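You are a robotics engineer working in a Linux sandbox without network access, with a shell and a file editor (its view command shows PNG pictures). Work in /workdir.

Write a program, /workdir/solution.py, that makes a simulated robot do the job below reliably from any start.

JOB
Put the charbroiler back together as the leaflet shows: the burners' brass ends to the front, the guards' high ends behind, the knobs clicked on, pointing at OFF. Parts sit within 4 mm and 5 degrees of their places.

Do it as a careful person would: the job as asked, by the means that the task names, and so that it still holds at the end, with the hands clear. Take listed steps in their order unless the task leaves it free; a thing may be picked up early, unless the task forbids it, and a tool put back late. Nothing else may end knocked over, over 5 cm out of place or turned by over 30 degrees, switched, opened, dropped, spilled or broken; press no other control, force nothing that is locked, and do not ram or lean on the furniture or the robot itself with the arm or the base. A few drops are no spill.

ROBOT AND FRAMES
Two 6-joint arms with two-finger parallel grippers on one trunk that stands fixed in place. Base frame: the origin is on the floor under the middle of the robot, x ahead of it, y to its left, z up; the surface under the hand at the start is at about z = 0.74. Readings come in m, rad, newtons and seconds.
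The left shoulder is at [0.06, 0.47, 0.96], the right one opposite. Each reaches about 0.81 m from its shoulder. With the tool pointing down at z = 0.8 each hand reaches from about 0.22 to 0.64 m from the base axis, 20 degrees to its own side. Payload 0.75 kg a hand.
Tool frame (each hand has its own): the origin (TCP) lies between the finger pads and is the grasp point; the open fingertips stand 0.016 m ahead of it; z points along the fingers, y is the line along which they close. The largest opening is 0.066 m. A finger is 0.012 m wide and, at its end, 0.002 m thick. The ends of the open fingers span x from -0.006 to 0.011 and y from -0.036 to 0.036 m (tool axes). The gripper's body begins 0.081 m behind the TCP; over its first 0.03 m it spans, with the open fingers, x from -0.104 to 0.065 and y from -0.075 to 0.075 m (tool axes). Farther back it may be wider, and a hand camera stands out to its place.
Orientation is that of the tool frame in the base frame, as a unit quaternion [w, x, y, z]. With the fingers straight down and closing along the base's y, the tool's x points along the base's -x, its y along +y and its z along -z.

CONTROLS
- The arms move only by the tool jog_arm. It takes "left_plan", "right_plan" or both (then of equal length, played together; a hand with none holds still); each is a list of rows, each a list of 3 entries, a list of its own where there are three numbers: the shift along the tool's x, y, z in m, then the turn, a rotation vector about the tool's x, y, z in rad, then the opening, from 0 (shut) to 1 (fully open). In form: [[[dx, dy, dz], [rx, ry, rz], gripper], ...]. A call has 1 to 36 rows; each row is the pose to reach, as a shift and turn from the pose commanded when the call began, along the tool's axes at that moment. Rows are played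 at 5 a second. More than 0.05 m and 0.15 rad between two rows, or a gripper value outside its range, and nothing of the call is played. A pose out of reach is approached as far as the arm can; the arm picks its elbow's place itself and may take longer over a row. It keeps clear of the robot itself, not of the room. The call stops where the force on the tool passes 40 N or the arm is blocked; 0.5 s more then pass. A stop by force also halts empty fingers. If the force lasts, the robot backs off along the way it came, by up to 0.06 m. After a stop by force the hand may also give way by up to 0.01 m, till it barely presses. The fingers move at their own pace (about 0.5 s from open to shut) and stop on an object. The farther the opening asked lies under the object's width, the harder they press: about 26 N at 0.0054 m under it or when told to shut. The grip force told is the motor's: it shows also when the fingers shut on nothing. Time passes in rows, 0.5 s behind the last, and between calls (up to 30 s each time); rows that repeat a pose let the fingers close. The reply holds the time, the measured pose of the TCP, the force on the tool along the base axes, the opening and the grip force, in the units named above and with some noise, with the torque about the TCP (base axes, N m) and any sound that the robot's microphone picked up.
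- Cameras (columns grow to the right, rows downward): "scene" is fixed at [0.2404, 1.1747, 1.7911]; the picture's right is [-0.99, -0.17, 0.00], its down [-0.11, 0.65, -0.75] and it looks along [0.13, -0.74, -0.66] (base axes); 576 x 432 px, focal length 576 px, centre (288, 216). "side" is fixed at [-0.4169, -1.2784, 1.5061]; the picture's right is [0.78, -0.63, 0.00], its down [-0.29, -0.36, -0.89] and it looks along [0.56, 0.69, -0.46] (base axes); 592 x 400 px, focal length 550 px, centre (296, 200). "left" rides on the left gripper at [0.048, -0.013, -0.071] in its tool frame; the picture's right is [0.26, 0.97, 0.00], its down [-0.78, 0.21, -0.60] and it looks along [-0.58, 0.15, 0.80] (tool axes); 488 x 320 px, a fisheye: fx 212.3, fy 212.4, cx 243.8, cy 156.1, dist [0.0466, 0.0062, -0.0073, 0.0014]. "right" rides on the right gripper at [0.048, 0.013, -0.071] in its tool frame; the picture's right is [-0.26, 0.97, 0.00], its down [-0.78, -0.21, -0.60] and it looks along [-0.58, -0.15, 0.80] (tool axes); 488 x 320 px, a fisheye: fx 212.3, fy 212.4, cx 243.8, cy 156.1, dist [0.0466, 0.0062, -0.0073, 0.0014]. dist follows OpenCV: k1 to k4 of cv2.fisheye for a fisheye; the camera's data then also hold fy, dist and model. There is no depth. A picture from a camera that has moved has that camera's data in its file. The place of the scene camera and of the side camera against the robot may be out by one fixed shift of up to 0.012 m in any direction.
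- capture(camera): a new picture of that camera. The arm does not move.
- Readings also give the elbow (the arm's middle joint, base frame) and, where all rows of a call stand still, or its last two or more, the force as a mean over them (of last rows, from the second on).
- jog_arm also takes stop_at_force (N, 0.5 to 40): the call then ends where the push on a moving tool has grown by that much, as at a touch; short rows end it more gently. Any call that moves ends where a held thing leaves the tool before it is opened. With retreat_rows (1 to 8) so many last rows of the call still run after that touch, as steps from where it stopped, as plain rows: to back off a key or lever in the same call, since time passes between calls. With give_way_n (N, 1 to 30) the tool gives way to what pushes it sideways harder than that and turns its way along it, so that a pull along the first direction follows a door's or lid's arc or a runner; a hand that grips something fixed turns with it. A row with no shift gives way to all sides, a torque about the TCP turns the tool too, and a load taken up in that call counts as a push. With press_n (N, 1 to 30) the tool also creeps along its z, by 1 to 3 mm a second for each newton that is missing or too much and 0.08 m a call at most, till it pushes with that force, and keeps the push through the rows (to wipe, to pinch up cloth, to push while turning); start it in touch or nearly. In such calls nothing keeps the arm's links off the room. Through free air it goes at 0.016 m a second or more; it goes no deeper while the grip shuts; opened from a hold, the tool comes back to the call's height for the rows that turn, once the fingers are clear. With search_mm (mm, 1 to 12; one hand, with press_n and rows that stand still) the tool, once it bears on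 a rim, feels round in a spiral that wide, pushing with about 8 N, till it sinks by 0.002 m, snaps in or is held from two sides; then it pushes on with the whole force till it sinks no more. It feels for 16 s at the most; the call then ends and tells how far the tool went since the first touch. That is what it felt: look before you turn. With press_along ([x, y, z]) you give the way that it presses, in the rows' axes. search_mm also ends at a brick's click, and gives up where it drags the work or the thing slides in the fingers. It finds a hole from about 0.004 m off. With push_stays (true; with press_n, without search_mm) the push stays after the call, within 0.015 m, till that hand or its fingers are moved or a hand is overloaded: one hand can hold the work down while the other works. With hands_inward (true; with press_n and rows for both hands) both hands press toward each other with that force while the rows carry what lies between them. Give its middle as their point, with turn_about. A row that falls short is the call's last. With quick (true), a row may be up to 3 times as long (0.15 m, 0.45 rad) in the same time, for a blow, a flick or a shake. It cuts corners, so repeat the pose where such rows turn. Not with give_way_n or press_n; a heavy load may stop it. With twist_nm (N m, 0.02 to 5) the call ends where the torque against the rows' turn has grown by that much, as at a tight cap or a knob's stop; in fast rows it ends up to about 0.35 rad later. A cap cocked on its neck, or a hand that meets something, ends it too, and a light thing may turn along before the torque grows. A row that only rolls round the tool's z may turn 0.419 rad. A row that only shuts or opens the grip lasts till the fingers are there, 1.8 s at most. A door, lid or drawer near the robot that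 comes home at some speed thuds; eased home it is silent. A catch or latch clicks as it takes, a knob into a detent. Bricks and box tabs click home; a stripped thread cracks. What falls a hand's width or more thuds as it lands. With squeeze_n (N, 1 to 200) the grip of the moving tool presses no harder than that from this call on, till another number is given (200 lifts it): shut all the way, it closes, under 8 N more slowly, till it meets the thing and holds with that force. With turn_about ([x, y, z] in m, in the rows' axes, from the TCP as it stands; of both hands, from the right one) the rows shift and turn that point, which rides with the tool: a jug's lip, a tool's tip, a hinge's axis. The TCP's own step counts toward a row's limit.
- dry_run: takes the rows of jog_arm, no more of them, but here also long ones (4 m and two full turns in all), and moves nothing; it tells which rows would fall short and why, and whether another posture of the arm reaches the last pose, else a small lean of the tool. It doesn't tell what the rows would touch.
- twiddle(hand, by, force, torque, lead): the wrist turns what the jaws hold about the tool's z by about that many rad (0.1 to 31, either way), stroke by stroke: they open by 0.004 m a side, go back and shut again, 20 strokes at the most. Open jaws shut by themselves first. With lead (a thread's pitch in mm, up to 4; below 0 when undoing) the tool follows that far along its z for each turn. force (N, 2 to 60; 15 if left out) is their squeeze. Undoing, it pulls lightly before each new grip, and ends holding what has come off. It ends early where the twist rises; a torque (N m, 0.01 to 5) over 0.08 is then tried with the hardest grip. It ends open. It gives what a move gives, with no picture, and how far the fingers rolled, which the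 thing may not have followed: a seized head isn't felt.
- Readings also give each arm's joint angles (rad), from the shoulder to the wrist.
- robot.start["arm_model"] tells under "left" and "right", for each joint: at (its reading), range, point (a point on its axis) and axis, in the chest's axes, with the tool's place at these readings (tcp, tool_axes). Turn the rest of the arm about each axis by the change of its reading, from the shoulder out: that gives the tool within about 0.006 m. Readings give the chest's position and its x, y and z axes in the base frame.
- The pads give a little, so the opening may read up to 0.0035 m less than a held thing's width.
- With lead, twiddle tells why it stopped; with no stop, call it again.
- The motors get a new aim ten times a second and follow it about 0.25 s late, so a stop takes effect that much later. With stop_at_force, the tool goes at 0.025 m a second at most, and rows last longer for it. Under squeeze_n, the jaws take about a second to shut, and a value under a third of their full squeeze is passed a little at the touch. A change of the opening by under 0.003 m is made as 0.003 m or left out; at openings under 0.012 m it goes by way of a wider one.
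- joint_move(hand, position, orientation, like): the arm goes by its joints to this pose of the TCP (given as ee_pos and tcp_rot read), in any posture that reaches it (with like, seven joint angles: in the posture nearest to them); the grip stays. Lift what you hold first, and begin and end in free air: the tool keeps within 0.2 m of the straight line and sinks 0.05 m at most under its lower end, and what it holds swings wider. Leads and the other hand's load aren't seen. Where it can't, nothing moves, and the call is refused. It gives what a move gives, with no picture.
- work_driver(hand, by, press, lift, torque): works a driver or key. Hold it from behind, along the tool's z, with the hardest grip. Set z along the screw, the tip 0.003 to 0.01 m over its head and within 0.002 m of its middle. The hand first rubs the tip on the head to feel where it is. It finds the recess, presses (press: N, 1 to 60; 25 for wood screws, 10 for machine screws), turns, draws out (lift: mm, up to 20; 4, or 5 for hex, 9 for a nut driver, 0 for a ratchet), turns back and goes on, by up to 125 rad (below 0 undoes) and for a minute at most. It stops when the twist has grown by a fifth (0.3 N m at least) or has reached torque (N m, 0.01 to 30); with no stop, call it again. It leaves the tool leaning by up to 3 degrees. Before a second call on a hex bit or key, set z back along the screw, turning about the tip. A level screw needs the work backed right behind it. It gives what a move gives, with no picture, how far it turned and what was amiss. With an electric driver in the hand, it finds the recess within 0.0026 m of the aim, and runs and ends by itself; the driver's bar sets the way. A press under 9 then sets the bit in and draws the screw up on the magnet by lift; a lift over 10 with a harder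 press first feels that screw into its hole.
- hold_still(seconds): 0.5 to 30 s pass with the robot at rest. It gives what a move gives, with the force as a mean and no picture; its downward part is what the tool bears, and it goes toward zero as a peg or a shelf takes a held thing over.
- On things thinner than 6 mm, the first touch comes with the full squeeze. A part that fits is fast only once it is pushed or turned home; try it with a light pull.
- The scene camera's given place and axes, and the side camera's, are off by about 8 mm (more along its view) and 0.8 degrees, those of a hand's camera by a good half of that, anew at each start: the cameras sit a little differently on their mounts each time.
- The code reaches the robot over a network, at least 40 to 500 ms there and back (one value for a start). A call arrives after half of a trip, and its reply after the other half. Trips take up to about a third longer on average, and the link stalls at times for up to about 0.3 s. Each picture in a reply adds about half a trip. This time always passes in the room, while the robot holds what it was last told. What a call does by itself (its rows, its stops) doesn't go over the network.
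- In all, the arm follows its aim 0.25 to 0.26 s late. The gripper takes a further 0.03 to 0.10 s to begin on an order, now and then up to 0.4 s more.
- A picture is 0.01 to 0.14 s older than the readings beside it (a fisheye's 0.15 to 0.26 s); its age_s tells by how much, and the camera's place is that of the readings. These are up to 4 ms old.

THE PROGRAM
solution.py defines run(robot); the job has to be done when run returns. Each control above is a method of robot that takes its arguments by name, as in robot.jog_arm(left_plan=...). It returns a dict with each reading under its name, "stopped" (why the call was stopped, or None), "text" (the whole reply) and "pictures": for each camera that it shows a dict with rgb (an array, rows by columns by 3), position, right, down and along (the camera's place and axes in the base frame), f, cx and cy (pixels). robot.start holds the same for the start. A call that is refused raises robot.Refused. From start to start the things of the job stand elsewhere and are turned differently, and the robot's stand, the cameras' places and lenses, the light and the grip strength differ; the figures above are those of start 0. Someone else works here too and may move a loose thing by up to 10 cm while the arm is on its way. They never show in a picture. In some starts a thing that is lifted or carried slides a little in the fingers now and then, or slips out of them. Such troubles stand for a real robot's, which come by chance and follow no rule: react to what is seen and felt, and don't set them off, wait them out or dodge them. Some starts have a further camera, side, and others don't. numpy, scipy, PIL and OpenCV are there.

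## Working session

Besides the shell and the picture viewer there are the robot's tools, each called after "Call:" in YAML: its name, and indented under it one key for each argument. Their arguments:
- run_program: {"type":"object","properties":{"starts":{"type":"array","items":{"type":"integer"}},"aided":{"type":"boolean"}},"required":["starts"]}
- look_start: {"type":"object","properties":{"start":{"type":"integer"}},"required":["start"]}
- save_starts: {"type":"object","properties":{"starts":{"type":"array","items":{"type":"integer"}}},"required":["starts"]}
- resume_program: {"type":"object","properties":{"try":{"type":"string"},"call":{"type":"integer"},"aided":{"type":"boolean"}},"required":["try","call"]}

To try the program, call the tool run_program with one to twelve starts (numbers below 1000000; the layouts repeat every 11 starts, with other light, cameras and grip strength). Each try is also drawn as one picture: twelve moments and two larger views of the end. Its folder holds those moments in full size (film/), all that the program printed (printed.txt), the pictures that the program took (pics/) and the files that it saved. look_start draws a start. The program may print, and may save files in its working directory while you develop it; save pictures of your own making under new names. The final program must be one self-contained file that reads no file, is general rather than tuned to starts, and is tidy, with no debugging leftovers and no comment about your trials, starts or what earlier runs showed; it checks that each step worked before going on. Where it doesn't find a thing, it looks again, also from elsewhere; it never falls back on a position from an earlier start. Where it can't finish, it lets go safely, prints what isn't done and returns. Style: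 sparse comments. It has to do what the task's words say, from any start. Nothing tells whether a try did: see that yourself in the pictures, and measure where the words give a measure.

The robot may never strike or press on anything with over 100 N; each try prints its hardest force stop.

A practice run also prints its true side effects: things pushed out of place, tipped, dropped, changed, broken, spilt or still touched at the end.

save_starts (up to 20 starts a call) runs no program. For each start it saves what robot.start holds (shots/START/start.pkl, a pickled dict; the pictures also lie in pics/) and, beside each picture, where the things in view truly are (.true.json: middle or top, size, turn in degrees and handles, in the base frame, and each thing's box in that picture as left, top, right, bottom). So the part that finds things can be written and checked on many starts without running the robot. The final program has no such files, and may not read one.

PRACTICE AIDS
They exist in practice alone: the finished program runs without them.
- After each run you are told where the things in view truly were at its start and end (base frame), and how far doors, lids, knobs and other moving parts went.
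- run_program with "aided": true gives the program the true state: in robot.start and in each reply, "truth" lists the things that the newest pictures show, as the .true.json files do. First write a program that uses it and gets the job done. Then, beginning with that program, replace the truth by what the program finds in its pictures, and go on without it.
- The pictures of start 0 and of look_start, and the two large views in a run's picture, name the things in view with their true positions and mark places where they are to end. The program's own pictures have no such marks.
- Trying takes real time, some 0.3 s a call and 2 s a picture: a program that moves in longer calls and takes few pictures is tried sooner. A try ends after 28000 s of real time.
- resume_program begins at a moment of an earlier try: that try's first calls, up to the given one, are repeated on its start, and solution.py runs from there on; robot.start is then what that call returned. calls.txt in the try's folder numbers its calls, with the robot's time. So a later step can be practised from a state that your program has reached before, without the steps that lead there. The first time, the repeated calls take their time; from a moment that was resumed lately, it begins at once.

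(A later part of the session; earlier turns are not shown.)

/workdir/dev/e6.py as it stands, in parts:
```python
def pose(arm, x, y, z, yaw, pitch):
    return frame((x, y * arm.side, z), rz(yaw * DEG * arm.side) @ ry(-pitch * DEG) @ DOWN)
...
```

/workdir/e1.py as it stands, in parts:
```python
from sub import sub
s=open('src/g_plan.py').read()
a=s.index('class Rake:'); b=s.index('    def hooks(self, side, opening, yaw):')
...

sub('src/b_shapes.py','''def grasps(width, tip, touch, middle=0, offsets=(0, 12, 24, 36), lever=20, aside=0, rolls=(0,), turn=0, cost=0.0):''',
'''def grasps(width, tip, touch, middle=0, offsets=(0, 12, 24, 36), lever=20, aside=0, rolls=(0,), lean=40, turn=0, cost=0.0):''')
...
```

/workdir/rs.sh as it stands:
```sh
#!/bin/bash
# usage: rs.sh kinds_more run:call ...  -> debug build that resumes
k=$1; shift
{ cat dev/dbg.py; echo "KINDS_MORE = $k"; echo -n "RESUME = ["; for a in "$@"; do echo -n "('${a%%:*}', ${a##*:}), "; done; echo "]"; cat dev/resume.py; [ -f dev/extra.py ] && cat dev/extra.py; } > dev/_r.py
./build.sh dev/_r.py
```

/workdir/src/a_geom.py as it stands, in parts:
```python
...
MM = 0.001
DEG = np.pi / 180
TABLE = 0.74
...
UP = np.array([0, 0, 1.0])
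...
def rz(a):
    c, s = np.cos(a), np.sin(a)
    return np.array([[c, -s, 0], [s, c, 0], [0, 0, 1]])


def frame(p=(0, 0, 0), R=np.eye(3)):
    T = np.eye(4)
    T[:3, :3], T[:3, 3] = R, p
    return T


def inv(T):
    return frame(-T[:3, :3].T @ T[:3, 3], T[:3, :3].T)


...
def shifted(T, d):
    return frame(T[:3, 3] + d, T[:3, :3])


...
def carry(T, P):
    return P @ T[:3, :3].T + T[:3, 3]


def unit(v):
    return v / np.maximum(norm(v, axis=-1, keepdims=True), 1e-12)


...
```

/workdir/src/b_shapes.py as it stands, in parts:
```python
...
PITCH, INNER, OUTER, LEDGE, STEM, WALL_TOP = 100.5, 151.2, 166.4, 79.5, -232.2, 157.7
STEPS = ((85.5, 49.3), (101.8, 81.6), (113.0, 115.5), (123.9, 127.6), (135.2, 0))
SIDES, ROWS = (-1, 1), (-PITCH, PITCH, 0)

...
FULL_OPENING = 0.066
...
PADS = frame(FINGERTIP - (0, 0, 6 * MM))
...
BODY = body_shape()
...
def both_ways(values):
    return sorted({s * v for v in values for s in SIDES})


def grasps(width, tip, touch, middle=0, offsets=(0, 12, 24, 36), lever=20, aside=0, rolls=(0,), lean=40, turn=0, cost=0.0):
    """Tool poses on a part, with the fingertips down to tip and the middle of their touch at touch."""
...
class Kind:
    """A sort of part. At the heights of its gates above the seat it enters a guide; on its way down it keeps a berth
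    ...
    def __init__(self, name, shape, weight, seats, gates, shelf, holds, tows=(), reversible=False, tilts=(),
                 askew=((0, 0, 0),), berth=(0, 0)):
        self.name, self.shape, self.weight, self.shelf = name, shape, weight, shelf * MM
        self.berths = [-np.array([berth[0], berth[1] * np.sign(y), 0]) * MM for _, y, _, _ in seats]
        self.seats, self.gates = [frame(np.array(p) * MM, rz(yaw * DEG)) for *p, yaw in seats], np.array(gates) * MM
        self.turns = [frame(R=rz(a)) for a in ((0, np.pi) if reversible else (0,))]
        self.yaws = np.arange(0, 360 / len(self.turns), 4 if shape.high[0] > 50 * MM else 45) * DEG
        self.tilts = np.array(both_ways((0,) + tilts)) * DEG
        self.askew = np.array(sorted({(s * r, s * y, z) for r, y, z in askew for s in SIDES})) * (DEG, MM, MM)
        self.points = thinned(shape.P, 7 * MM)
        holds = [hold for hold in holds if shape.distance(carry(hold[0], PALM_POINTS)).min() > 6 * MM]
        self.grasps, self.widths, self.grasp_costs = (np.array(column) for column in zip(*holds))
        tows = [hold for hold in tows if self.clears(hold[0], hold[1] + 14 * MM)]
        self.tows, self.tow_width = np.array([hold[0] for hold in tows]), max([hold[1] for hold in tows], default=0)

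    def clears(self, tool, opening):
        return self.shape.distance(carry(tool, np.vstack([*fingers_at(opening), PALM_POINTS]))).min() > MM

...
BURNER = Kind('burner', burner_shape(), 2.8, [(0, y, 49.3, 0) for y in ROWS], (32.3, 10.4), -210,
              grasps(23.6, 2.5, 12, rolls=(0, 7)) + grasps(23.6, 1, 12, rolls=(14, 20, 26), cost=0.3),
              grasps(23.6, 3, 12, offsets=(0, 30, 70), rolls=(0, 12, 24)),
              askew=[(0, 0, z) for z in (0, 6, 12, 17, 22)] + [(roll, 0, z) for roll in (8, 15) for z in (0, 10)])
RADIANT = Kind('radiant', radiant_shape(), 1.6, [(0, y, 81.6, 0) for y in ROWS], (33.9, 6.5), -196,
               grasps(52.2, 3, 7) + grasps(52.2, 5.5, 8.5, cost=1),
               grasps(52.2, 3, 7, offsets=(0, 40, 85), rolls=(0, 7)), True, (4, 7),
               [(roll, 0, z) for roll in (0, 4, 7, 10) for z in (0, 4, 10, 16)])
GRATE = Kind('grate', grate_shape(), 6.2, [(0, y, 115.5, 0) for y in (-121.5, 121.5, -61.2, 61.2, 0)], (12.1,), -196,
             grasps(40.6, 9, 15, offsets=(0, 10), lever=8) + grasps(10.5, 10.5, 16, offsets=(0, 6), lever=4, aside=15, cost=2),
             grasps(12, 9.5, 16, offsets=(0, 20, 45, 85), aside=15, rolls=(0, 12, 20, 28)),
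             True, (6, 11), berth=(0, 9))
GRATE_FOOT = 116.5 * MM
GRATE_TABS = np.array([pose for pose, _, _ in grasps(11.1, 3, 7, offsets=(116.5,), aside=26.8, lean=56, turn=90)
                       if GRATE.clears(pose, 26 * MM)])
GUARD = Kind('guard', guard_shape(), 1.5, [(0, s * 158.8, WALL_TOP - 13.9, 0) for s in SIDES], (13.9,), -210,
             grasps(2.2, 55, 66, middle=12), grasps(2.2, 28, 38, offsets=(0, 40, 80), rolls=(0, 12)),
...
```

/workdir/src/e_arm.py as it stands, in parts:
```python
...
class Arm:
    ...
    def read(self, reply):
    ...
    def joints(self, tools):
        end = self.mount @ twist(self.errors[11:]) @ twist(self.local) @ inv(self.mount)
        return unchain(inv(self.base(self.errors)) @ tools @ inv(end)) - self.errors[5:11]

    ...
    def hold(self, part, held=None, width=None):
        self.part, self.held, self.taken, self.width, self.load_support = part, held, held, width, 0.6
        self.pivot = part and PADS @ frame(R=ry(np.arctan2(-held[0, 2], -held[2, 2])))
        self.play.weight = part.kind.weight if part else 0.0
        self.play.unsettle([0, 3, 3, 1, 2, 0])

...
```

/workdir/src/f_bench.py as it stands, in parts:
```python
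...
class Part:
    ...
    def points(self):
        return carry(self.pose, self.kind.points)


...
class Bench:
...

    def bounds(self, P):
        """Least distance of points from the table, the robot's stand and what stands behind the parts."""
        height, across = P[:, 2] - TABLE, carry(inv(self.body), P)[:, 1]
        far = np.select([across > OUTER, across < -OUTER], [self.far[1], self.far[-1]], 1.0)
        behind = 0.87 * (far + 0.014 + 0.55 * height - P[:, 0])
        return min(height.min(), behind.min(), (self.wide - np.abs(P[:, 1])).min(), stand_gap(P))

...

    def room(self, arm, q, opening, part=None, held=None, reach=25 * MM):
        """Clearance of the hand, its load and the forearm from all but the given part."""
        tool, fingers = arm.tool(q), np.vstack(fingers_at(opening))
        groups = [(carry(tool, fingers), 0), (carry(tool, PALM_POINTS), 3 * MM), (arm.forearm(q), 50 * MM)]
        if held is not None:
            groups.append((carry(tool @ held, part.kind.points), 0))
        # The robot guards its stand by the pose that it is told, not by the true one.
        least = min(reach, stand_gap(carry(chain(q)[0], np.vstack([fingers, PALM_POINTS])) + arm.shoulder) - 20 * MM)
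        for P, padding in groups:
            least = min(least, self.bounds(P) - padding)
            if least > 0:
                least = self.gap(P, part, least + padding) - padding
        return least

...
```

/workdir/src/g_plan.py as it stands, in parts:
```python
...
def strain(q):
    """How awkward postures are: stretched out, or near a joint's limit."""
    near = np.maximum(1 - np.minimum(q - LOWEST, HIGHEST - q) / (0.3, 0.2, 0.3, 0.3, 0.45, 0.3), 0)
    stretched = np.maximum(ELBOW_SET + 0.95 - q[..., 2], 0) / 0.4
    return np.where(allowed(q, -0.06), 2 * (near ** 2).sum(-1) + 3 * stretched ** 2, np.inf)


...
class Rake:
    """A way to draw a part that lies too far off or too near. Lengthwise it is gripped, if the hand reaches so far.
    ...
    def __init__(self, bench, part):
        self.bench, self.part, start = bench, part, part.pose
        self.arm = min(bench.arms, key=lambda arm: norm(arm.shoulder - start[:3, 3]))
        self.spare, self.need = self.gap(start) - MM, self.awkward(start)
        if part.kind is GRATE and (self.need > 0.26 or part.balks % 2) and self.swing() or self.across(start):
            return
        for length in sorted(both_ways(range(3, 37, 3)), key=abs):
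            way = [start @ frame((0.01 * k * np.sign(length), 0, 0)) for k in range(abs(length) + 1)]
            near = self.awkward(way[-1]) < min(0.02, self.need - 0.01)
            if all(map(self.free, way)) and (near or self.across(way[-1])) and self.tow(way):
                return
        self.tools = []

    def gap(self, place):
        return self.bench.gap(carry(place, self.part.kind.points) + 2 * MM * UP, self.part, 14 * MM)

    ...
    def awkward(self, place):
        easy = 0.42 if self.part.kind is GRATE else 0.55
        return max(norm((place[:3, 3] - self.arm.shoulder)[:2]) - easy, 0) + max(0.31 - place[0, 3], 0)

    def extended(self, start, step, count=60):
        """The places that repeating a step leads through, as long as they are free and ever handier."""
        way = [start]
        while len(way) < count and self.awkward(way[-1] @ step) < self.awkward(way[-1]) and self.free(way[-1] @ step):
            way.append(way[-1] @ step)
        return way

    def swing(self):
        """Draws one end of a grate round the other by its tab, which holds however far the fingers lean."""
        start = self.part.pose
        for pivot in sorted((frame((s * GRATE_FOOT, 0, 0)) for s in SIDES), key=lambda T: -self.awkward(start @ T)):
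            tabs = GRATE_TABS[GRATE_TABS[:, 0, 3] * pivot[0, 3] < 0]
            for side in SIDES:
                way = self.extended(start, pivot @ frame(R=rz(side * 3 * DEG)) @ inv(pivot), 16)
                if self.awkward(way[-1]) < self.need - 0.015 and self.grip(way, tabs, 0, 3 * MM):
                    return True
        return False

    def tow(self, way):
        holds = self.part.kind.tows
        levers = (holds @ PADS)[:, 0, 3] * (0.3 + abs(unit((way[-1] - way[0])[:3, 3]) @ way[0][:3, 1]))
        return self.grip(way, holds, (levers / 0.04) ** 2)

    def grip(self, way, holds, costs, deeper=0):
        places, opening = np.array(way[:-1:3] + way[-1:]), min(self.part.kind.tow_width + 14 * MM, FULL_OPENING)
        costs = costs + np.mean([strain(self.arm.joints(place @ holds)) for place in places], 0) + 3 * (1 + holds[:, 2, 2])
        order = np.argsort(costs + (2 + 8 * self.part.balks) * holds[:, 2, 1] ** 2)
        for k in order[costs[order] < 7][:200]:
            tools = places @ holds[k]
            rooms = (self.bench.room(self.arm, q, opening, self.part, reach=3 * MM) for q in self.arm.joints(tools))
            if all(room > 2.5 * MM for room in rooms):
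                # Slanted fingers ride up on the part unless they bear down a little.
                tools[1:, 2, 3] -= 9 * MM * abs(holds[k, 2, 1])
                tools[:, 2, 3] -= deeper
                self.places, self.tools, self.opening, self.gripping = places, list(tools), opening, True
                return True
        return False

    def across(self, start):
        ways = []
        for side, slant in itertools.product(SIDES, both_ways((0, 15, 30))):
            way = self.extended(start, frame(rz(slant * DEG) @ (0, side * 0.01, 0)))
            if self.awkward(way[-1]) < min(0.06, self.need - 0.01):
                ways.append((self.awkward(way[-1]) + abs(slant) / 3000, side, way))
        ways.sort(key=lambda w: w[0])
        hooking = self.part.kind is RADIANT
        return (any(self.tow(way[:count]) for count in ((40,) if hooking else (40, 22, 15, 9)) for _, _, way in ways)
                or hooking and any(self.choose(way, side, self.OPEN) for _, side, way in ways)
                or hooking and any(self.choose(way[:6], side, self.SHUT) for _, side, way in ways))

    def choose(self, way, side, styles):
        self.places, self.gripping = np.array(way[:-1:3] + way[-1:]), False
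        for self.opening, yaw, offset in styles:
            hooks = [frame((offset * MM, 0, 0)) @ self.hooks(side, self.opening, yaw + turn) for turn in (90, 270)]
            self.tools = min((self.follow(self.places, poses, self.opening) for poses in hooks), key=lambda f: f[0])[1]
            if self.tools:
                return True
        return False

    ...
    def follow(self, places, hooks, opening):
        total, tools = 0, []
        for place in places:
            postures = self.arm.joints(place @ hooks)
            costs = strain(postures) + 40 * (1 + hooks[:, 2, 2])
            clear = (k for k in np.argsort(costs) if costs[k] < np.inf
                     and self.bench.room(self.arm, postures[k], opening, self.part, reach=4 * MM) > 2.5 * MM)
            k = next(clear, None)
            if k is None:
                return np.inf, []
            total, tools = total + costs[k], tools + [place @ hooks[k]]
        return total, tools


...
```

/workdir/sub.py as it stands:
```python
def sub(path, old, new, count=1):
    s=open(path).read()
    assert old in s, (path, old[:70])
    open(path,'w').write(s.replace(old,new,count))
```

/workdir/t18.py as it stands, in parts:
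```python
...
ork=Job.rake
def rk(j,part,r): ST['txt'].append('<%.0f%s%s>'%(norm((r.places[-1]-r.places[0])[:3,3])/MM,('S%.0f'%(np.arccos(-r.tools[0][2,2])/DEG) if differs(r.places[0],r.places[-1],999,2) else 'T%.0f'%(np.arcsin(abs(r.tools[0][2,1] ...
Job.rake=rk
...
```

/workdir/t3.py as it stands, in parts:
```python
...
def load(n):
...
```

View /workdir/view/a.png

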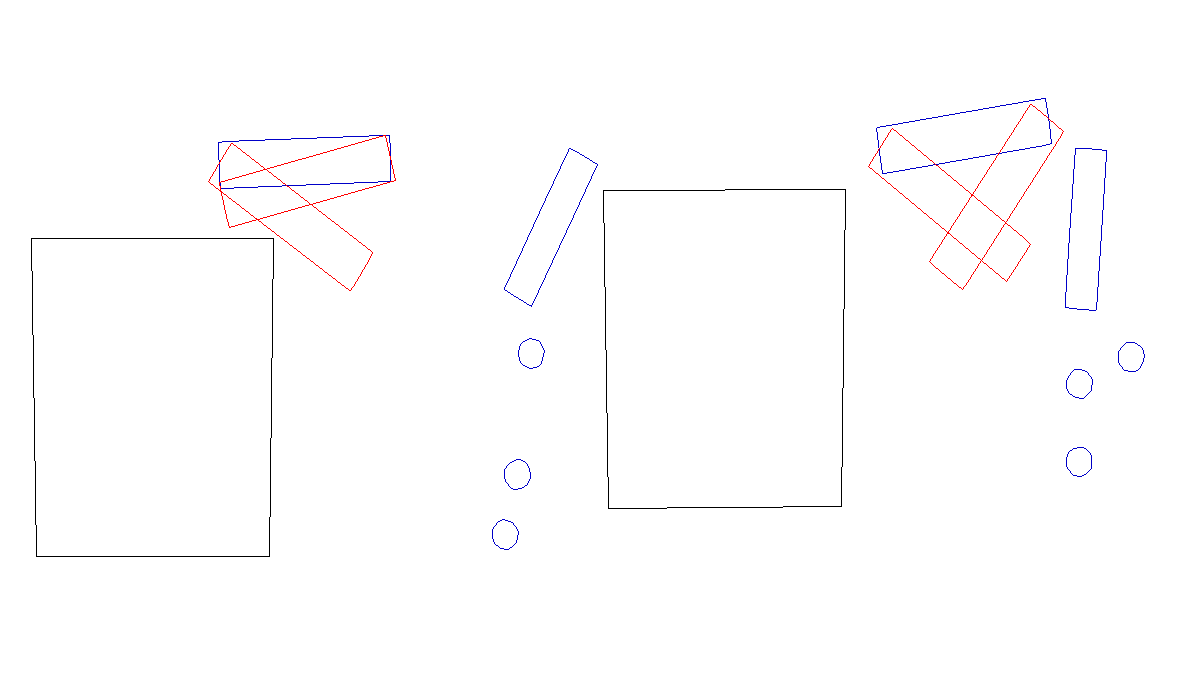

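```bash
cd /workdir && cat > e2.py <<'E'
from sub import sub
s=open('src/g_plan.py').read()
a=s.index('    def swing(self):'); b=s.index('    def across(self, start):')
new='''    def swing(self):
        """Draws one end of a grate round the other by its tab, which holds however far the fingers lean."""
        start, plans = self.part.pose, []
        self.opening, self.gripping = 26 * MM, True
        for end, side, flip in itertools.product(SIDES, repeat=3):
            pivot = frame((-end * GRATE_FOOT, 0, 0))
            way = self.extended(start, pivot @ frame(R=rz(side * 3 * DEG)) @ inv(pivot), 18)[:-2]
            if way and self.awkward(way[-1]) < self.need - 0.015:
                places, tabs = self.sampled(way), GRATE_TABS[(end * GRATE_TABS[:, 0, 3] > 0) & (flip * GRATE_TABS[:, 0, 1] > 0)]
                cost, tools = self.follow(places, tabs, self.opening)
                plans.append((cost / len(places) + 100 * self.awkward(way[-1]), places, tools))
        _, self.places, tools = min(plans, key=lambda plan: plan[0], default=(0, [], []))
        self.tools = [shifted(tool, -4 * MM * UP) for tool in tools]
        return bool(tools)

    @staticmethod
    def sampled(way):
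        return np.array(way[:-1:3] + way[-1:])

    def tow(self, way):
        kind, places = self.part.kind, self.sampled(way)
        holds, opening = kind.tows, min(kind.tow_width + 14 * MM, FULL_OPENING)
        levers = (holds @ PADS)[:, 0, 3] * (0.3 + abs(unit((way[-1] - way[0])[:3, 3]) @ way[0][:3, 1]))
        costs = np.mean([strain(self.arm.joints(place @ holds)) for place in places], 0)
        costs += 3 * (1 + holds[:, 2, 2]) + (levers / 0.04) ** 2
        order = np.argsort(costs + (2 + 8 * self.part.balks) * holds[:, 2, 1] ** 2)
        for k in order[costs[order] < 7][:200]:
            tools = places @ holds[k]
            rooms = (self.bench.room(self.arm, q, opening, self.part, reach=3 * MM) for q in self.arm.joints(tools))
            if all(room > 2.5 * MM for room in rooms):
                # Slanted fingers ride up on the part unless they bear down a little.
                tools[1:, 2, 3] -= 9 * MM * abs(holds[k, 2, 1])
                self.places, self.tools, self.opening, self.gripping = places, list(tools), opening, True
                return True
        return False

'''
open('src/g_plan.py','w').write(s[:a]+new+s[b:])
sub('src/g_plan.py','self.places, self.gripping = np.array(way[:-1:3] + way[-1:]), False','self.places, self.gripping = self.sampled(way), False')
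sub('src/b_shapes.py','grasps(11.1, 3, 7, offsets=(116.5,), aside=26.8, lean=56, turn=90)','grasps(11.1, 4.5, 9, 0, (116.5,), aside=27.3, rolls=(0, 10), lean=56, turn=90)')
E
PYTHONPATH=. python3 e2.py && (OMP_NUM_THREADS=1 K=grate python3 t18.py 2 3 4 5 6 7 > /tmp/a.txt & OMP_NUM_THREADS=1 K=grate python3 t18.py 8 9 10 11 12 > /tmp/b.txt; wait; cat /tmp/a.txt /tmp/b.txt | uniq | sed 's/\(grinf \)\+/grinf /g')
```

```text
2 gr3 gr7R gr4 grinf <40T0> gr1 grinf <140T0> gr7R gr4 <30T28> <260T28> gr5 | route 27 9s max 1.4 plan 3s max 0.4
3 gr3 gr6R gr3 gr0 grinf <130T0> gr4R gr2 <60S33> grinf <120T12> grinf <180T0> gr2 | route 27 8s max 1.3 plan 3s max 0.4
4 gr2 gr9R gr6 gr3 grinf <150T0> gr8 <89S24> grinf <90T0> grinf <180T0> gr5R gr2 | route 25 9s max 1.3 plan 4s max 0.6
5 gr3 gr5R gr2 gr1 grinf <110T0> gr4R gr0 <240T20> gr4R gr2 | route 28 9s max 1.2 plan 3s max 0.4
6 grinf <40T20> gr2 gr6R gr3 gr0 grinf <150T0> gr5R gr2 grinf <90T0> grinf <170T0> gr5R gr2 | route 29 9s max 1.2 plan 9s max 4.8
7 gr2 gr8 gr0 grinf <150T0> gr1 <89S32> grinf <90T0> grinf <170T0> gr2 | route 19 8s max 1.4 plan 2s max 0.3
8 gr4 gr6R gr3 gr3 <210T12> gr4R gr1 <89S33> grinf <240T0> gr8R gr5 | route 29 10s max 1.4 plan 4s max 0.5
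9 gr2 gr5R gr2 gr1 grinf <120T0> gr3R gr0 grinf <180T0> gr8R gr2 | route 28 11s max 1.8 plan 4s max 0.5
10 gr8R gr2 gr6R gr3 gr0 grinf <100T0> gr4R gr1 <66S13> grinf <150T0> gr5 | route 28 9s max 1.7 plan 5s max 1.5
no grate can be taken
11 gr2 gr4 gr0 grinf <150T0> gr1 <48S33> grinf FAIL | route 14 6s max 1.3 plan 2s max 0.3
12 gr2 gr7R gr4 grinf gr0 grinf <100T0> gr2 <220T20> gr1 | route 21 8s max 1.5 plan 2s max 0.4
```

```bash
cd /workdir && cat > t52.py <<'E'
exec(open('t3.py').read().split("if __name__")[0])
np.set_printoptions(precision=1,suppress=True,linewidth=200)
def topview(B,extra=(),name=None):
    im=np.full((500,500,3),255,np.uint8); px=lambda P:np.c_[(0.05-P[:,1])*700,(0.9-P[:,0])*700].astype(np.int32)
    def draw(P,c): cv2.polylines(im,[cv2.convexHull(px(P))],True,c,1)
    draw(carry(B.body,BODY.corners),(0,0,0))
    for p in B.parts: draw(p.points(),(200,0,0))
    for P,c in extra: draw(P,c)
    return im
ims=[]
for n in map(int,sys.argv[1:]):
    B=load(n)
    g=sorted([p for p in B.parts if p.kind is GRATE],key=lambda p:p.pose[0,3])
    B.parts=[p for p in B.parts if p not in g[:-1] and p.kind not in (BURNER,RADIANT)]
    p=g[-1]; p0=p.pose; ex=[]
    for k in range(4):
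        R=Rake(B,p)
        if not R.tools: break
        print(n,'need %.3f'%R.need,np.array([[np.arcsin(T[2,1])/DEG,np.arcsin(T[2,0])/DEG] for T in R.tools]).T.round().tolist())
        p.pose=R.places[-1]; ex.append((p.points(),[(0,0,255),(0,160,0),(200,0,200),(0,200,200)][k]))
    p.pose=p0; ims.append(topview(B,ex))
while len(ims)%3: ims.append(ims[0]*0)
cv2.imwrite('view/a.png',np.vstack([np.hstack(ims[k:k+3]) for k in range(0,len(ims),3)]))
E
python3 t52.py 2 11 3 8 10 4
```

```text
2 need 0.253 [[-28.0, -28.0], [14.0, 14.0]]
2 need 0.242 [[-28.0, -28.0, -28.0, -28.0, -28.0, -28.0, -28.0, -28.0, -28.0, -28.0], [28.0, 28.0, 28.0, 28.0, 28.0, 28.0, 28.0, 28.0, 28.0, 28.0]]
11 need 0.271 [[-10.0, -10.0, 0.0, 10.0], [-31.0, -24.0, -24.0, -16.0]]
3 need 0.307 [[10.0, 0.0, 0.0, -10.0, -10.0], [31.0, 24.0, 16.0, 8.0, 8.0]]
3 need 0.256 [[12.0, 12.0, 12.0, 12.0, 12.0], [16.0, 16.0, 16.0, 16.0, 16.0]]
3 need 0.170 [[0.0, 0.0, 0.0, 0.0, 0.0, 0.0, 0.0], [8.0, 8.0, 8.0, 8.0, 8.0, 8.0, 8.0]]
8 need 0.316 [[-10.0, 0.0, 10.0, 10.0, 10.0, 10.0], [-31.0, -24.0, -16.0, -16.0, -16.0, -16.0]]
8 need 0.236 [[0.0, 0.0, 0.0, 0.0, 0.0, 0.0, 0.0, 0.0, 0.0], [16.0, 16.0, 16.0, 16.0, 16.0, 16.0, 16.0, 16.0, 16.0]]
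8 need 0.021 [[0.0, 0.0], [0.0, 0.0]]
10 need 0.270 [[10.0, 10.0, 10.0, 10.0, 10.0], [8.0, 8.0, 8.0, 8.0, 8.0]]
10 need 0.242 [[0.0, 0.0, 0.0, 0.0, 0.0, 0.0], [-8.0, -8.0, -8.0, -8.0, -8.0, -8.0]]
10 need 0.093 [[0.0, 0.0, 0.0, 0.0], [0.0, 0.0, 0.0, 0.0]]
10 need 0.048 [[0.0, 0.0, 0.0, 0.0, 0.0, 0.0], [0.0, 0.0, 0.0, 0.0, 0.0, 0.0]]
4 need 0.294 [[0.0, 0.0, -10.0, -10.0, -10.0, -10.0], [24.0, 16.0, 8.0, 8.0, 8.0, 8.0]]
4 need 0.240 [[0.0, 0.0, 0.0, 0.0], [-16.0, -16.0, -16.0, -16.0]]
4 need 0.152 [[0.0, 0.0, 0.0, 0.0, 0.0, 0.0, 0.0], [-8.0, -8.0, -8.0, -8.0, -8.0, -8.0, -8.0]]
4 need 0.047 [[0.0, 0.0, 0.0, 0.0, 0.0], [0.0, 0.0, 0.0, 0.0, 0.0]]
```

View /workdir/view/a.png

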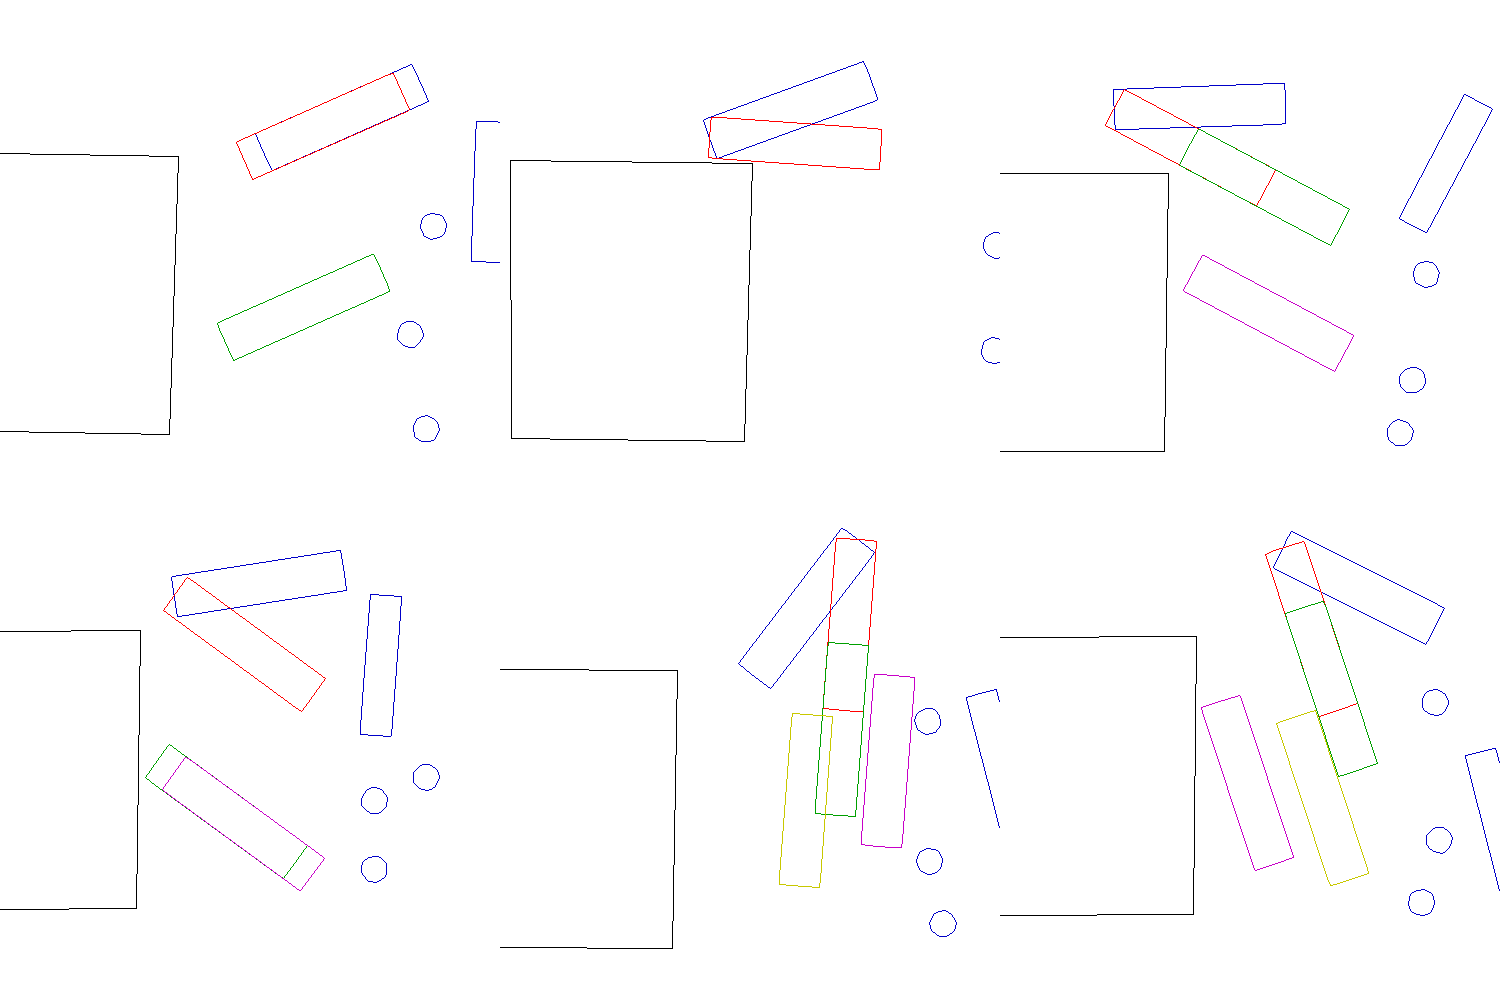

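```bash
cd /workdir && cat > e3.py <<'E'
from sub import sub
s=open('src/g_plan.py').read()
a=s.index('        if part.kind is GRATE and (self.need'); b=s.index('    def gap(self, place):')
new='''        self.tools, self.opening = [], min(part.kind.tow_width + 14 * MM, FULL_OPENING)
        self.across(start) or self.along(start)
        # Slanted fingers tend to ride up on a heavy part.
        if part.kind is GRATE and (not self.tools or abs(self.tools[0][2, 1]) > 0.3 or part.balks % 2):
            self.swing(start)

    def along(self, start):
        for length in sorted(both_ways(range(3, 37, 3)), key=abs):
            way = [start @ frame((0.01 * k * np.sign(length), 0, 0)) for k in range(abs(length) + 1)]
            near = self.awkward(way[-1]) < min(0.02, self.need - 0.01)
            if all(map(self.free, way)) and (near or self.across(way[-1])) and self.tow(way):
                return
        self.tools = []

'''
s=s[:a]+new+s[b:]
a=s.index('    def swing(self):'); b=s.index('    def across(self, start):')
new='''    def swing(self, start):
        """Draws one end of a grate round the other by its tab, which holds however far the fingers lean."""
        holds, least = GRATE.tows, np.inf
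        for end, side, flip in itertools.product(SIDES, repeat=3):
            pivot = frame((-end * GRATE_FOOT, 0, 0))
            way = self.extended(start, pivot @ frame(R=rz(side * 3 * DEG)) @ inv(pivot), 18)[:-2]
            if way and self.awkward(way[-1]) < self.need - 0.025:
                tabs = holds[(end * holds[:, 0, 3] > 0) & (flip * holds[:, 0, 1] > 0.9)]
                cost, tools = self.follow(self.sampled(way), tabs, self.opening)
                if cost + 100 * self.awkward(way[-1]) < least:
                    least = cost + 100 * self.awkward(way[-1])
                    self.places, self.tools, self.gripping = self.sampled(way), tools, True

    @staticmethod
    def sampled(way):
        return np.array(way[:-1:3] + way[-1:])

    def clear(self, q, opening):
        return self.bench.room(self.arm, q, opening, self.part, reach=3 * MM, floor=TABLE - 4 * MM) > 2.5 * MM

    def tow(self, way):
        kind, places = self.part.kind, self.sampled(way)
        holds, opening = kind.tows, min(kind.tow_width + 14 * MM, FULL_OPENING)
        levers = (holds @ PADS)[:, 0, 3] * (0.3 + abs(unit((way[-1] - way[0])[:3, 3]) @ way[0][:3, 1]))
        costs = np.mean([strain(self.arm.joints(place @ holds)) for place in places], 0)
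        costs += 3 * (1 + holds[:, 2, 2]) + (levers / 0.04) ** 2
        order = np.argsort(costs + (2 + 8 * self.part.balks) * holds[:, 2, 1] ** 2 + 40 * np.maximum(abs(holds[:, 2, 1]) - 0.3, 0) ** 2)
        for k in order[costs[order] < 7][:200]:
            tools = places @ holds[k]
            if all(self.clear(q, opening) for q in self.arm.joints(tools)):
                tools[1:, 2, 3] -= 9 * MM * abs(holds[k, 2, 1])
                self.places, self.tools, self.opening, self.gripping = places, list(tools), opening, True
                return True
        return False

'''
s=s[:a]+new+s[b:]
open('src/g_plan.py','w').write(s)
sub('src/g_plan.py','''            clear = (k for k in np.argsort(costs) if costs[k] < np.inf
                     and self.bench.room(self.arm, postures[k], opening, self.part, reach=4 * MM) > 2.5 * MM)
            k = next(clear, None)
''','''            k = next((k for k in np.argsort(costs) if costs[k] < np.inf and self.clear(postures[k], opening)), None)
''')
sub('src/g_plan.py','''total + costs[k], tools''','''total + costs[k] / len(places), tools''')
sub('src/f_bench.py','def bounds(self, P):','def bounds(self, P, floor=TABLE):')
sub('src/f_bench.py','height, across = P[:, 2] - TABLE,','height, across = P[:, 2] - floor,')
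sub('src/f_bench.py','held=None, reach=25 * MM):','held=None, reach=25 * MM, floor=TABLE):')
sub('src/f_bench.py','self.bounds(P) - padding)','self.bounds(P, floor) - padding)')
s=open('src/b_shapes.py').read()
a=s.index('GRATE_FOOT ='); b=s.index('GUARD = Kind(')
s=s[:a]+s[b:]
open('src/b_shapes.py','w').write(s)
sub('src/b_shapes.py','''rolls=(0, 12, 20, 28)),
''','''rolls=(0, 12, 20, 28))
             + grasps(11.1, 0.5, 5, offsets=(GRATE_FOOT,), aside=27.3, rolls=(0, 10), lean=56, turn=90),
''')
sub('src/b_shapes.py','''SIDES, ROWS = (-1, 1), (-PITCH, PITCH, 0)''','''SIDES, ROWS, GRATE_FOOT = (-1, 1), (-PITCH, PITCH, 0), 116.5''')
sub('src/g_plan.py','(-end * GRATE_FOOT, 0, 0)','(-end * GRATE_FOOT * MM, 0, 0)')
sub('t18.py',"'T%.0f'%(np.arcsin","('T%.0f' if abs((inv(r.places[0])@r.tools[0])[0,1])<.9 else 'B%.0f')%(np.arcsin")
E
PYTHONPATH=. python3 e3.py && (OMP_NUM_THREADS=1 K=grate python3 t18.py 2 3 4 5 6 7 > /tmp/a.txt & OMP_NUM_THREADS=1 K=grate python3 t18.py 8 9 10 11 12 > /tmp/b.txt; wait; cat /tmp/a.txt /tmp/b.txt | uniq | sed 's/\(grinf \)\+/grinf /g'); grep -h "RAKE grate" -B1 runs/029_start44/log.txt | cut -c1-150
```

```text
2 gr3 gr7R gr4 grinf <40T0> gr1 grinf <140T0> gr7R gr4 <30B10> <89S26> grinf <90T0> grinf <70T0> gr6 | route 29 9s max 1.8 plan 3s max 0.4
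3 gr3 gr6R gr3 gr0 grinf <130T0> gr4R gr2 <90B10> <89S41> grinf <60T0> grinf <140T0> gr2 | route 28 6s max 0.9 plan 2s max 0.4
4 gr2 gr9R gr6 gr3 grinf <150T0> gr8 <30B0> <89S24> grinf <120T0> grinf <150T0> gr5R gr2 | route 26 6s max 1.1 plan 3s max 0.4
5 gr3 gr5R gr2 gr1 grinf <110T0> gr4R gr0 <240T20> gr4R gr2 | route 28 8s max 1.0 plan 3s max 0.3
6 grinf <40T20> gr2 gr6R gr3 gr0 grinf <150T0> gr5R gr2 grinf <90T0> grinf <170T0> gr5R gr2 | route 29 9s max 1.3 plan 8s max 4.2
7 gr2 gr8 gr0 grinf <150T0> gr1 <30B0> <89S33> grinf <30T0> grinf <150T0> gr2 | route 20 8s max 1.4 plan 2s max 0.3
8 gr4 gr6R gr3 gr3 <210T12> gr4R gr1 <89S33> grinf <240T0> gr8R gr5 | route 29 9s max 1.2 plan 4s max 0.5
9 gr2 gr5R gr2 gr1 grinf <120T0> gr3R gr0 grinf <180T0> gr8R gr2 | route 28 7s max 1.1 plan 3s max 0.3
10 gr8R gr2 gr6R gr3 gr0 grinf <100T0> gr4R gr1 <30T12> <200T0> gr2 | route 28 9s max 1.1 plan 4s max 0.9
11 gr2 gr4 gr0 grinf <150T0> gr1 <60B10> <89S49> grinf <30T12> grinf <190T0> gr0 | route 20 8s max 1.3 plan 2s max 0.4
12 gr2 gr7R gr4 grinf gr0 grinf <100T0> gr2 <220T12> gr1 | route 21 8s max 1.3 plan 2s max 0.4
 577 PLAN grate [ 624. -453.  740.] cost inf 0.1s seat None 
 577 RAKE grate (array([-150.,   -7.,    0.]), 0.026000000000000002, True) [0, 0, 0, 0, 0, 0]
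--
 624 SITS grate [ 0.8 -1.1  0.   0.   0.   0.1] true-mine [0.6 0.6 0.7] yaw -0.1
 624 RAKE grate (array([ 31., -85.,  -0.]), 0.026000000000000002, True) [39, 39, 39, 39]
--
 637 measure grate True n378 s0.65 d [ 5.4 -3.6  0.   0.   0.  -2. ] true-mine [0.9 1.5 0.2] yaw 0.5
 637 RAKE grate (array([-310.,  -15.,    0.]), 0.026000000000000002, True) [42, 42, 42, 42, 42, 42, 42, 42, 42, 42, 42, 42]
```

```bash
cd /workdir && cat > e4.py <<'E'
from sub import sub
s=open('src/g_plan.py').read()
a=s.index('        self.tools, self.opening = [], min('); b=s.index('    def gap(self, place):')
new='''        if self.closer(start):
            return
        for length in sorted(both_ways(range(3, 37, 3)), key=abs):
            way = [start @ frame((0.01 * k * np.sign(length), 0, 0)) for k in range(abs(length) + 1)]
            near = self.awkward(way[-1]) < min(0.02, self.need - 0.01)
            if all(map(self.free, way)) and (near or self.closer(way[-1])) and self.tow(way):
                return
        self.tools = []

    def closer(self, start):
        ways = [self.across, self.swing] if self.part.kind is GRATE and self.need > 0.15 else [self.across]
        return any(way(start) for way in ways[::-1 if self.part.balks % 2 else 1])

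'''
s=s[:a]+new+s[b:]
open('src/g_plan.py','w').write(s)
sub('src/g_plan.py','''        holds, least = GRATE.tows, np.inf
''','''        holds, least, self.opening = GRATE.tows, np.inf, GRATE.tow_opening
''')
sub('src/g_plan.py','''self.sampled(way), tools, True

''','''self.sampled(way), tools, True
        return least < np.inf

''')
sub('src/g_plan.py','''        holds, opening = kind.tows, min(kind.tow_width + 14 * MM, FULL_OPENING)
''','''        holds, opening = kind.tows, kind.tow_opening
''')
sub('src/g_plan.py',''' + 40 * np.maximum(abs(holds[:, 2, 1]) - 0.3, 0) ** 2)''',')')
sub('src/g_plan.py','''                tools[1:, 2, 3] -= 9 * MM''','''                # Slanted fingers ride up on the part unless they bear down a little.
                tools[1:, 2, 3] -= 9 * MM''')
sub('src/b_shapes.py','''        tows = [hold for hold in tows if self.clears(hold[0], hold[1] + 14 * MM)]
        self.tows, self.tow_width = np.array([hold[0] for hold in tows]), max([hold[1] for hold in tows], default=0)
''','''        self.tow_opening = min(max([hold[1] for hold in tows], default=0) + 14 * MM, FULL_OPENING)
        self.tows = np.array([hold[0] for hold in tows if self.clears(hold[0], self.tow_opening)])
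''')
sub('src/b_shapes.py','rolls=(0, 12, 20, 28))','rolls=(0, 12, 20))')
E
PYTHONPATH=. python3 e4.py && (OMP_NUM_THREADS=1 K=grate python3 t18.py 2 3 4 5 6 7 > /tmp/a.txt & OMP_NUM_THREADS=1 K=grate python3 t18.py 8 9 10 11 12 > /tmp/b.txt; wait; cat /tmp/a.txt /tmp/b.txt | uniq | sed 's/\(grinf \)\+/grinf /g')
```

```text
2 gr3 gr7R gr4 grinf <40T0> gr1 grinf <140T0> gr7R gr4 <89S24> grinf <30T0> grinf <30T0> grinf <60T0> gr6 | route 29 7s max 1.4 plan 3s max 0.4
3 gr3 gr6R gr3 gr0 grinf <130T0> gr4R gr2 <60S33> grinf <30T12> grinf <30T12> grinf <30T12> grinf <30T12> grinf <180T0> gr2 | route 30 6s max 1.1 plan 2s max 0.3
4 gr2 gr9R gr6 gr3 grinf <150T0> gr8 <89S24> grinf <30T0> grinf <30T0> grinf <30T0> grinf <180T0> gr5R gr2 | route 27 8s max 1.4 plan 4s max 0.5
5 gr3 gr5R gr2 gr1 grinf <110T0> gr4R gr0 <240T20> gr4R gr2 | route 28 6s max 0.9 plan 2s max 0.3
6 grinf <40T20> gr2 gr6R gr3 gr0 grinf <150T0> gr5R gr2 grinf <30T0> grinf <30T0> grinf <30T0> grinf <170T0> gr5R gr2 | route 31 6s max 0.8 plan 6s max 3.2
7 gr2 gr8 gr0 grinf <150T0> gr1 <89S32> grinf <30T0> grinf <30T0> grinf <30T0> grinf <170T0> gr2 | route 21 6s max 1.3 plan 1s max 0.2
8 gr4 gr6R gr3 gr3 <210T12> gr4R gr1 <89S33> grinf <240T0> gr8R gr5 | route 29 8s max 1.1 plan 3s max 0.6
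9 gr2 gr5R gr2 gr1 grinf <120T0> gr3R gr0 grinf <150T0> grinf <30T0> gr8R gr2 | route 29 10s max 1.6 plan 3s max 0.5
10 gr8R gr2 gr6R gr3 gr0 grinf <100T0> gr4R gr1 <66S13> grinf <30T0> grinf <30T0> grinf <30T0> grinf <30T0> gr6 | route 31 7s max 1.4 plan 4s max 1.1
no grate can be taken
11 gr2 gr4 gr0 grinf <150T0> gr1 <48S33> grinf FAIL | route 14 4s max 0.8 plan 2s max 0.2
12 gr2 gr7R gr4 grinf gr0 grinf <100T0> gr2 <220T20> gr1 | route 21 5s max 0.8 plan 2s max 0.4
```

```bash
cd /workdir && cat > e5.py <<'E'
from sub import sub
s=open('src/g_plan.py').read()
a=s.index('        if self.closer(start):'); b=s.index('    def gap(self, place):')
new='''        sideways = [self.across, self.swing] if part.kind is GRATE and self.need > 0.15 else [self.across]
        if any(draw(start) for draw in sideways[::-1 if part.balks % 2 else 1]):
            return
        for draw, length in itertools.product(sideways, sorted(both_ways(range(3, 37, 3)), key=abs)):
            way = [start @ frame((0.01 * k * np.sign(length), 0, 0)) for k in range(abs(length) + 1)]
            near = self.awkward(way[-1]) < min(0.02, self.need - 0.01)
            if all(map(self.free, way)) and (near or draw(way[-1])) and self.tow(way):
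                return
        self.tools = []

'''
s=s[:a]+new+s[b:]
open('src/g_plan.py','w').write(s)
sub('src/g_plan.py','if way and self.awkward(way[-1]) < self.need - 0.025:','if len(way) > 10 and self.awkward(way[-1]) < self.need - 0.025:')
E
PYTHONPATH=. python3 e5.py && (OMP_NUM_THREADS=1 K=grate python3 t18.py 2 3 4 5 6 7 > /tmp/a.txt & OMP_NUM_THREADS=1 K=grate python3 t18.py 8 9 10 11 12 > /tmp/b.txt; wait; cat /tmp/a.txt /tmp/b.txt | uniq | sed 's/\(grinf \)\+/grinf /g'); ./rs.sh 1 031_start52:591 031_start47:611 031_start41:654; grep -n "RAKE grate" runs/031_start47/log.txt runs/031_start41/log.txt | cut -c1-140
```

```text
2 gr3 gr7R gr4 grinf <40T0> gr1 grinf <140T0> gr7R gr4 <89S24> grinf <120T0> gr6 | route 27 8s max 1.6 plan 3s max 0.4
3 gr3 gr6R gr3 gr0 grinf <130T0> gr4R gr2 <60S33> grinf <120T12> grinf <180T0> gr2 | route 27 9s max 1.5 plan 3s max 0.4
4 gr2 gr9R gr6 gr3 grinf <150T0> gr8 <89S24> grinf <90T0> grinf <180T0> gr5R gr2 | route 25 8s max 1.2 plan 4s max 0.6
5 gr3 gr5R gr2 gr1 grinf <110T0> gr4R gr0 <240T20> gr4R gr2 | route 28 9s max 1.1 plan 3s max 0.4
6 grinf <40T20> gr2 gr6R gr3 gr0 grinf <150T0> gr5R gr2 grinf <90T0> grinf <170T0> gr5R gr2 | route 29 9s max 1.2 plan 9s max 5.1
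7 gr2 gr8 gr0 grinf <150T0> gr1 <89S32> grinf <90T0> grinf <170T0> gr2 | route 19 6s max 1.4 plan 1s max 0.2
8 gr4 gr6R gr3 gr3 <210T12> gr4R gr1 <89S33> grinf <240T0> gr8R gr5 | route 29 9s max 1.5 plan 3s max 0.5
9 gr2 gr5R gr2 gr1 grinf <120T0> gr3R gr0 grinf <180T0> gr8R gr2 | route 28 12s max 1.9 plan 4s max 0.5
10 gr8R gr2 gr6R gr3 gr0 grinf <100T0> gr4R gr1 <66S13> grinf <150T0> gr5 | route 28 9s max 1.3 plan 4s max 1.4
no grate can be taken
11 gr2 gr4 gr0 grinf <150T0> gr1 <30B10> <66S41> grinf FAIL | route 15 6s max 1.4 plan 3s max 0.4
12 gr2 gr7R gr4 grinf gr0 grinf <100T0> gr2 <220T20> gr1 | route 21 8s max 1.5 plan 3s max 0.4
2422 solution.py
runs/031_start47/log.txt:409: 537 RAKE grate (array([-140.,    3.,    0.]), 0.026000000000000002, True) [0, 0, 0, 0, 0, 0]
runs/031_start47/log.txt:469: 611 RAKE grate (array([  5., -90.,  -0.]), 0.026000000000000002, True) [37, 37, 37, 37]
runs/031_start47/log.txt:480: 622 RAKE grate (array([  8., -90.,  -0.]), 0.026000000000000002, True) [37, 37, 37, 37]
runs/031_start47/log.txt:491: 635 RAKE grate (array([ 11., -89.,  -0.]), 0.026000000000000002, True) [36, 36, 36, 36]
runs/031_start47/log.txt:502: 647 RAKE grate None []
runs/031_start47/log.txt:508: 648 RAKE grate None []
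runs/031_start47/log.txt:514: 649 RAKE grate None []
runs/031_start47/log.txt:520: 650 RAKE grate None []
runs/031_start47/log.txt:526: 651 RAKE grate None []
runs/031_start47/log.txt:532: 652 RAKE grate None []
runs/031_start47/log.txt:538: 653 RAKE grate None []
runs/031_start47/log.txt:543: 653 RAKE grate None []
runs/031_start47/log.txt:548: 653 RAKE grate None []
runs/031_start47/log.txt:553: 653 RAKE grate None []
runs/031_start41/log.txt:441: 600 RAKE grate (array([-200.,   -4.,    0.]), 0.026000000000000002, True) [20, 20, 20, 20, 20, 20, 20, 20]
runs/031_start41/log.txt:481: 654 RAKE grate (array([-338.,   38.,    0.]), 0.026000000000000002, True) [39, 39, 39, 39, 39, 39, 39, 39, 39,
runs/031_start41/log.txt:492: 666 RAKE grate None []
runs/031_start41/log.txt:498: 667 RAKE grate None []
runs/031_start41/log.txt:504: 668 RAKE grate None []
runs/031_start41/log.txt:510: 669 RAKE grate None []
runs/031_start41/log.txt:516: 670 RAKE grate None []
runs/031_start41/log.txt:522: 671 RAKE grate None []
runs/031_start41/log.txt:528: 672 RAKE grate None []
runs/031_start41/log.txt:533: 672 RAKE grate None []
runs/031_start41/log.txt:538: 672 RAKE grate None []
```

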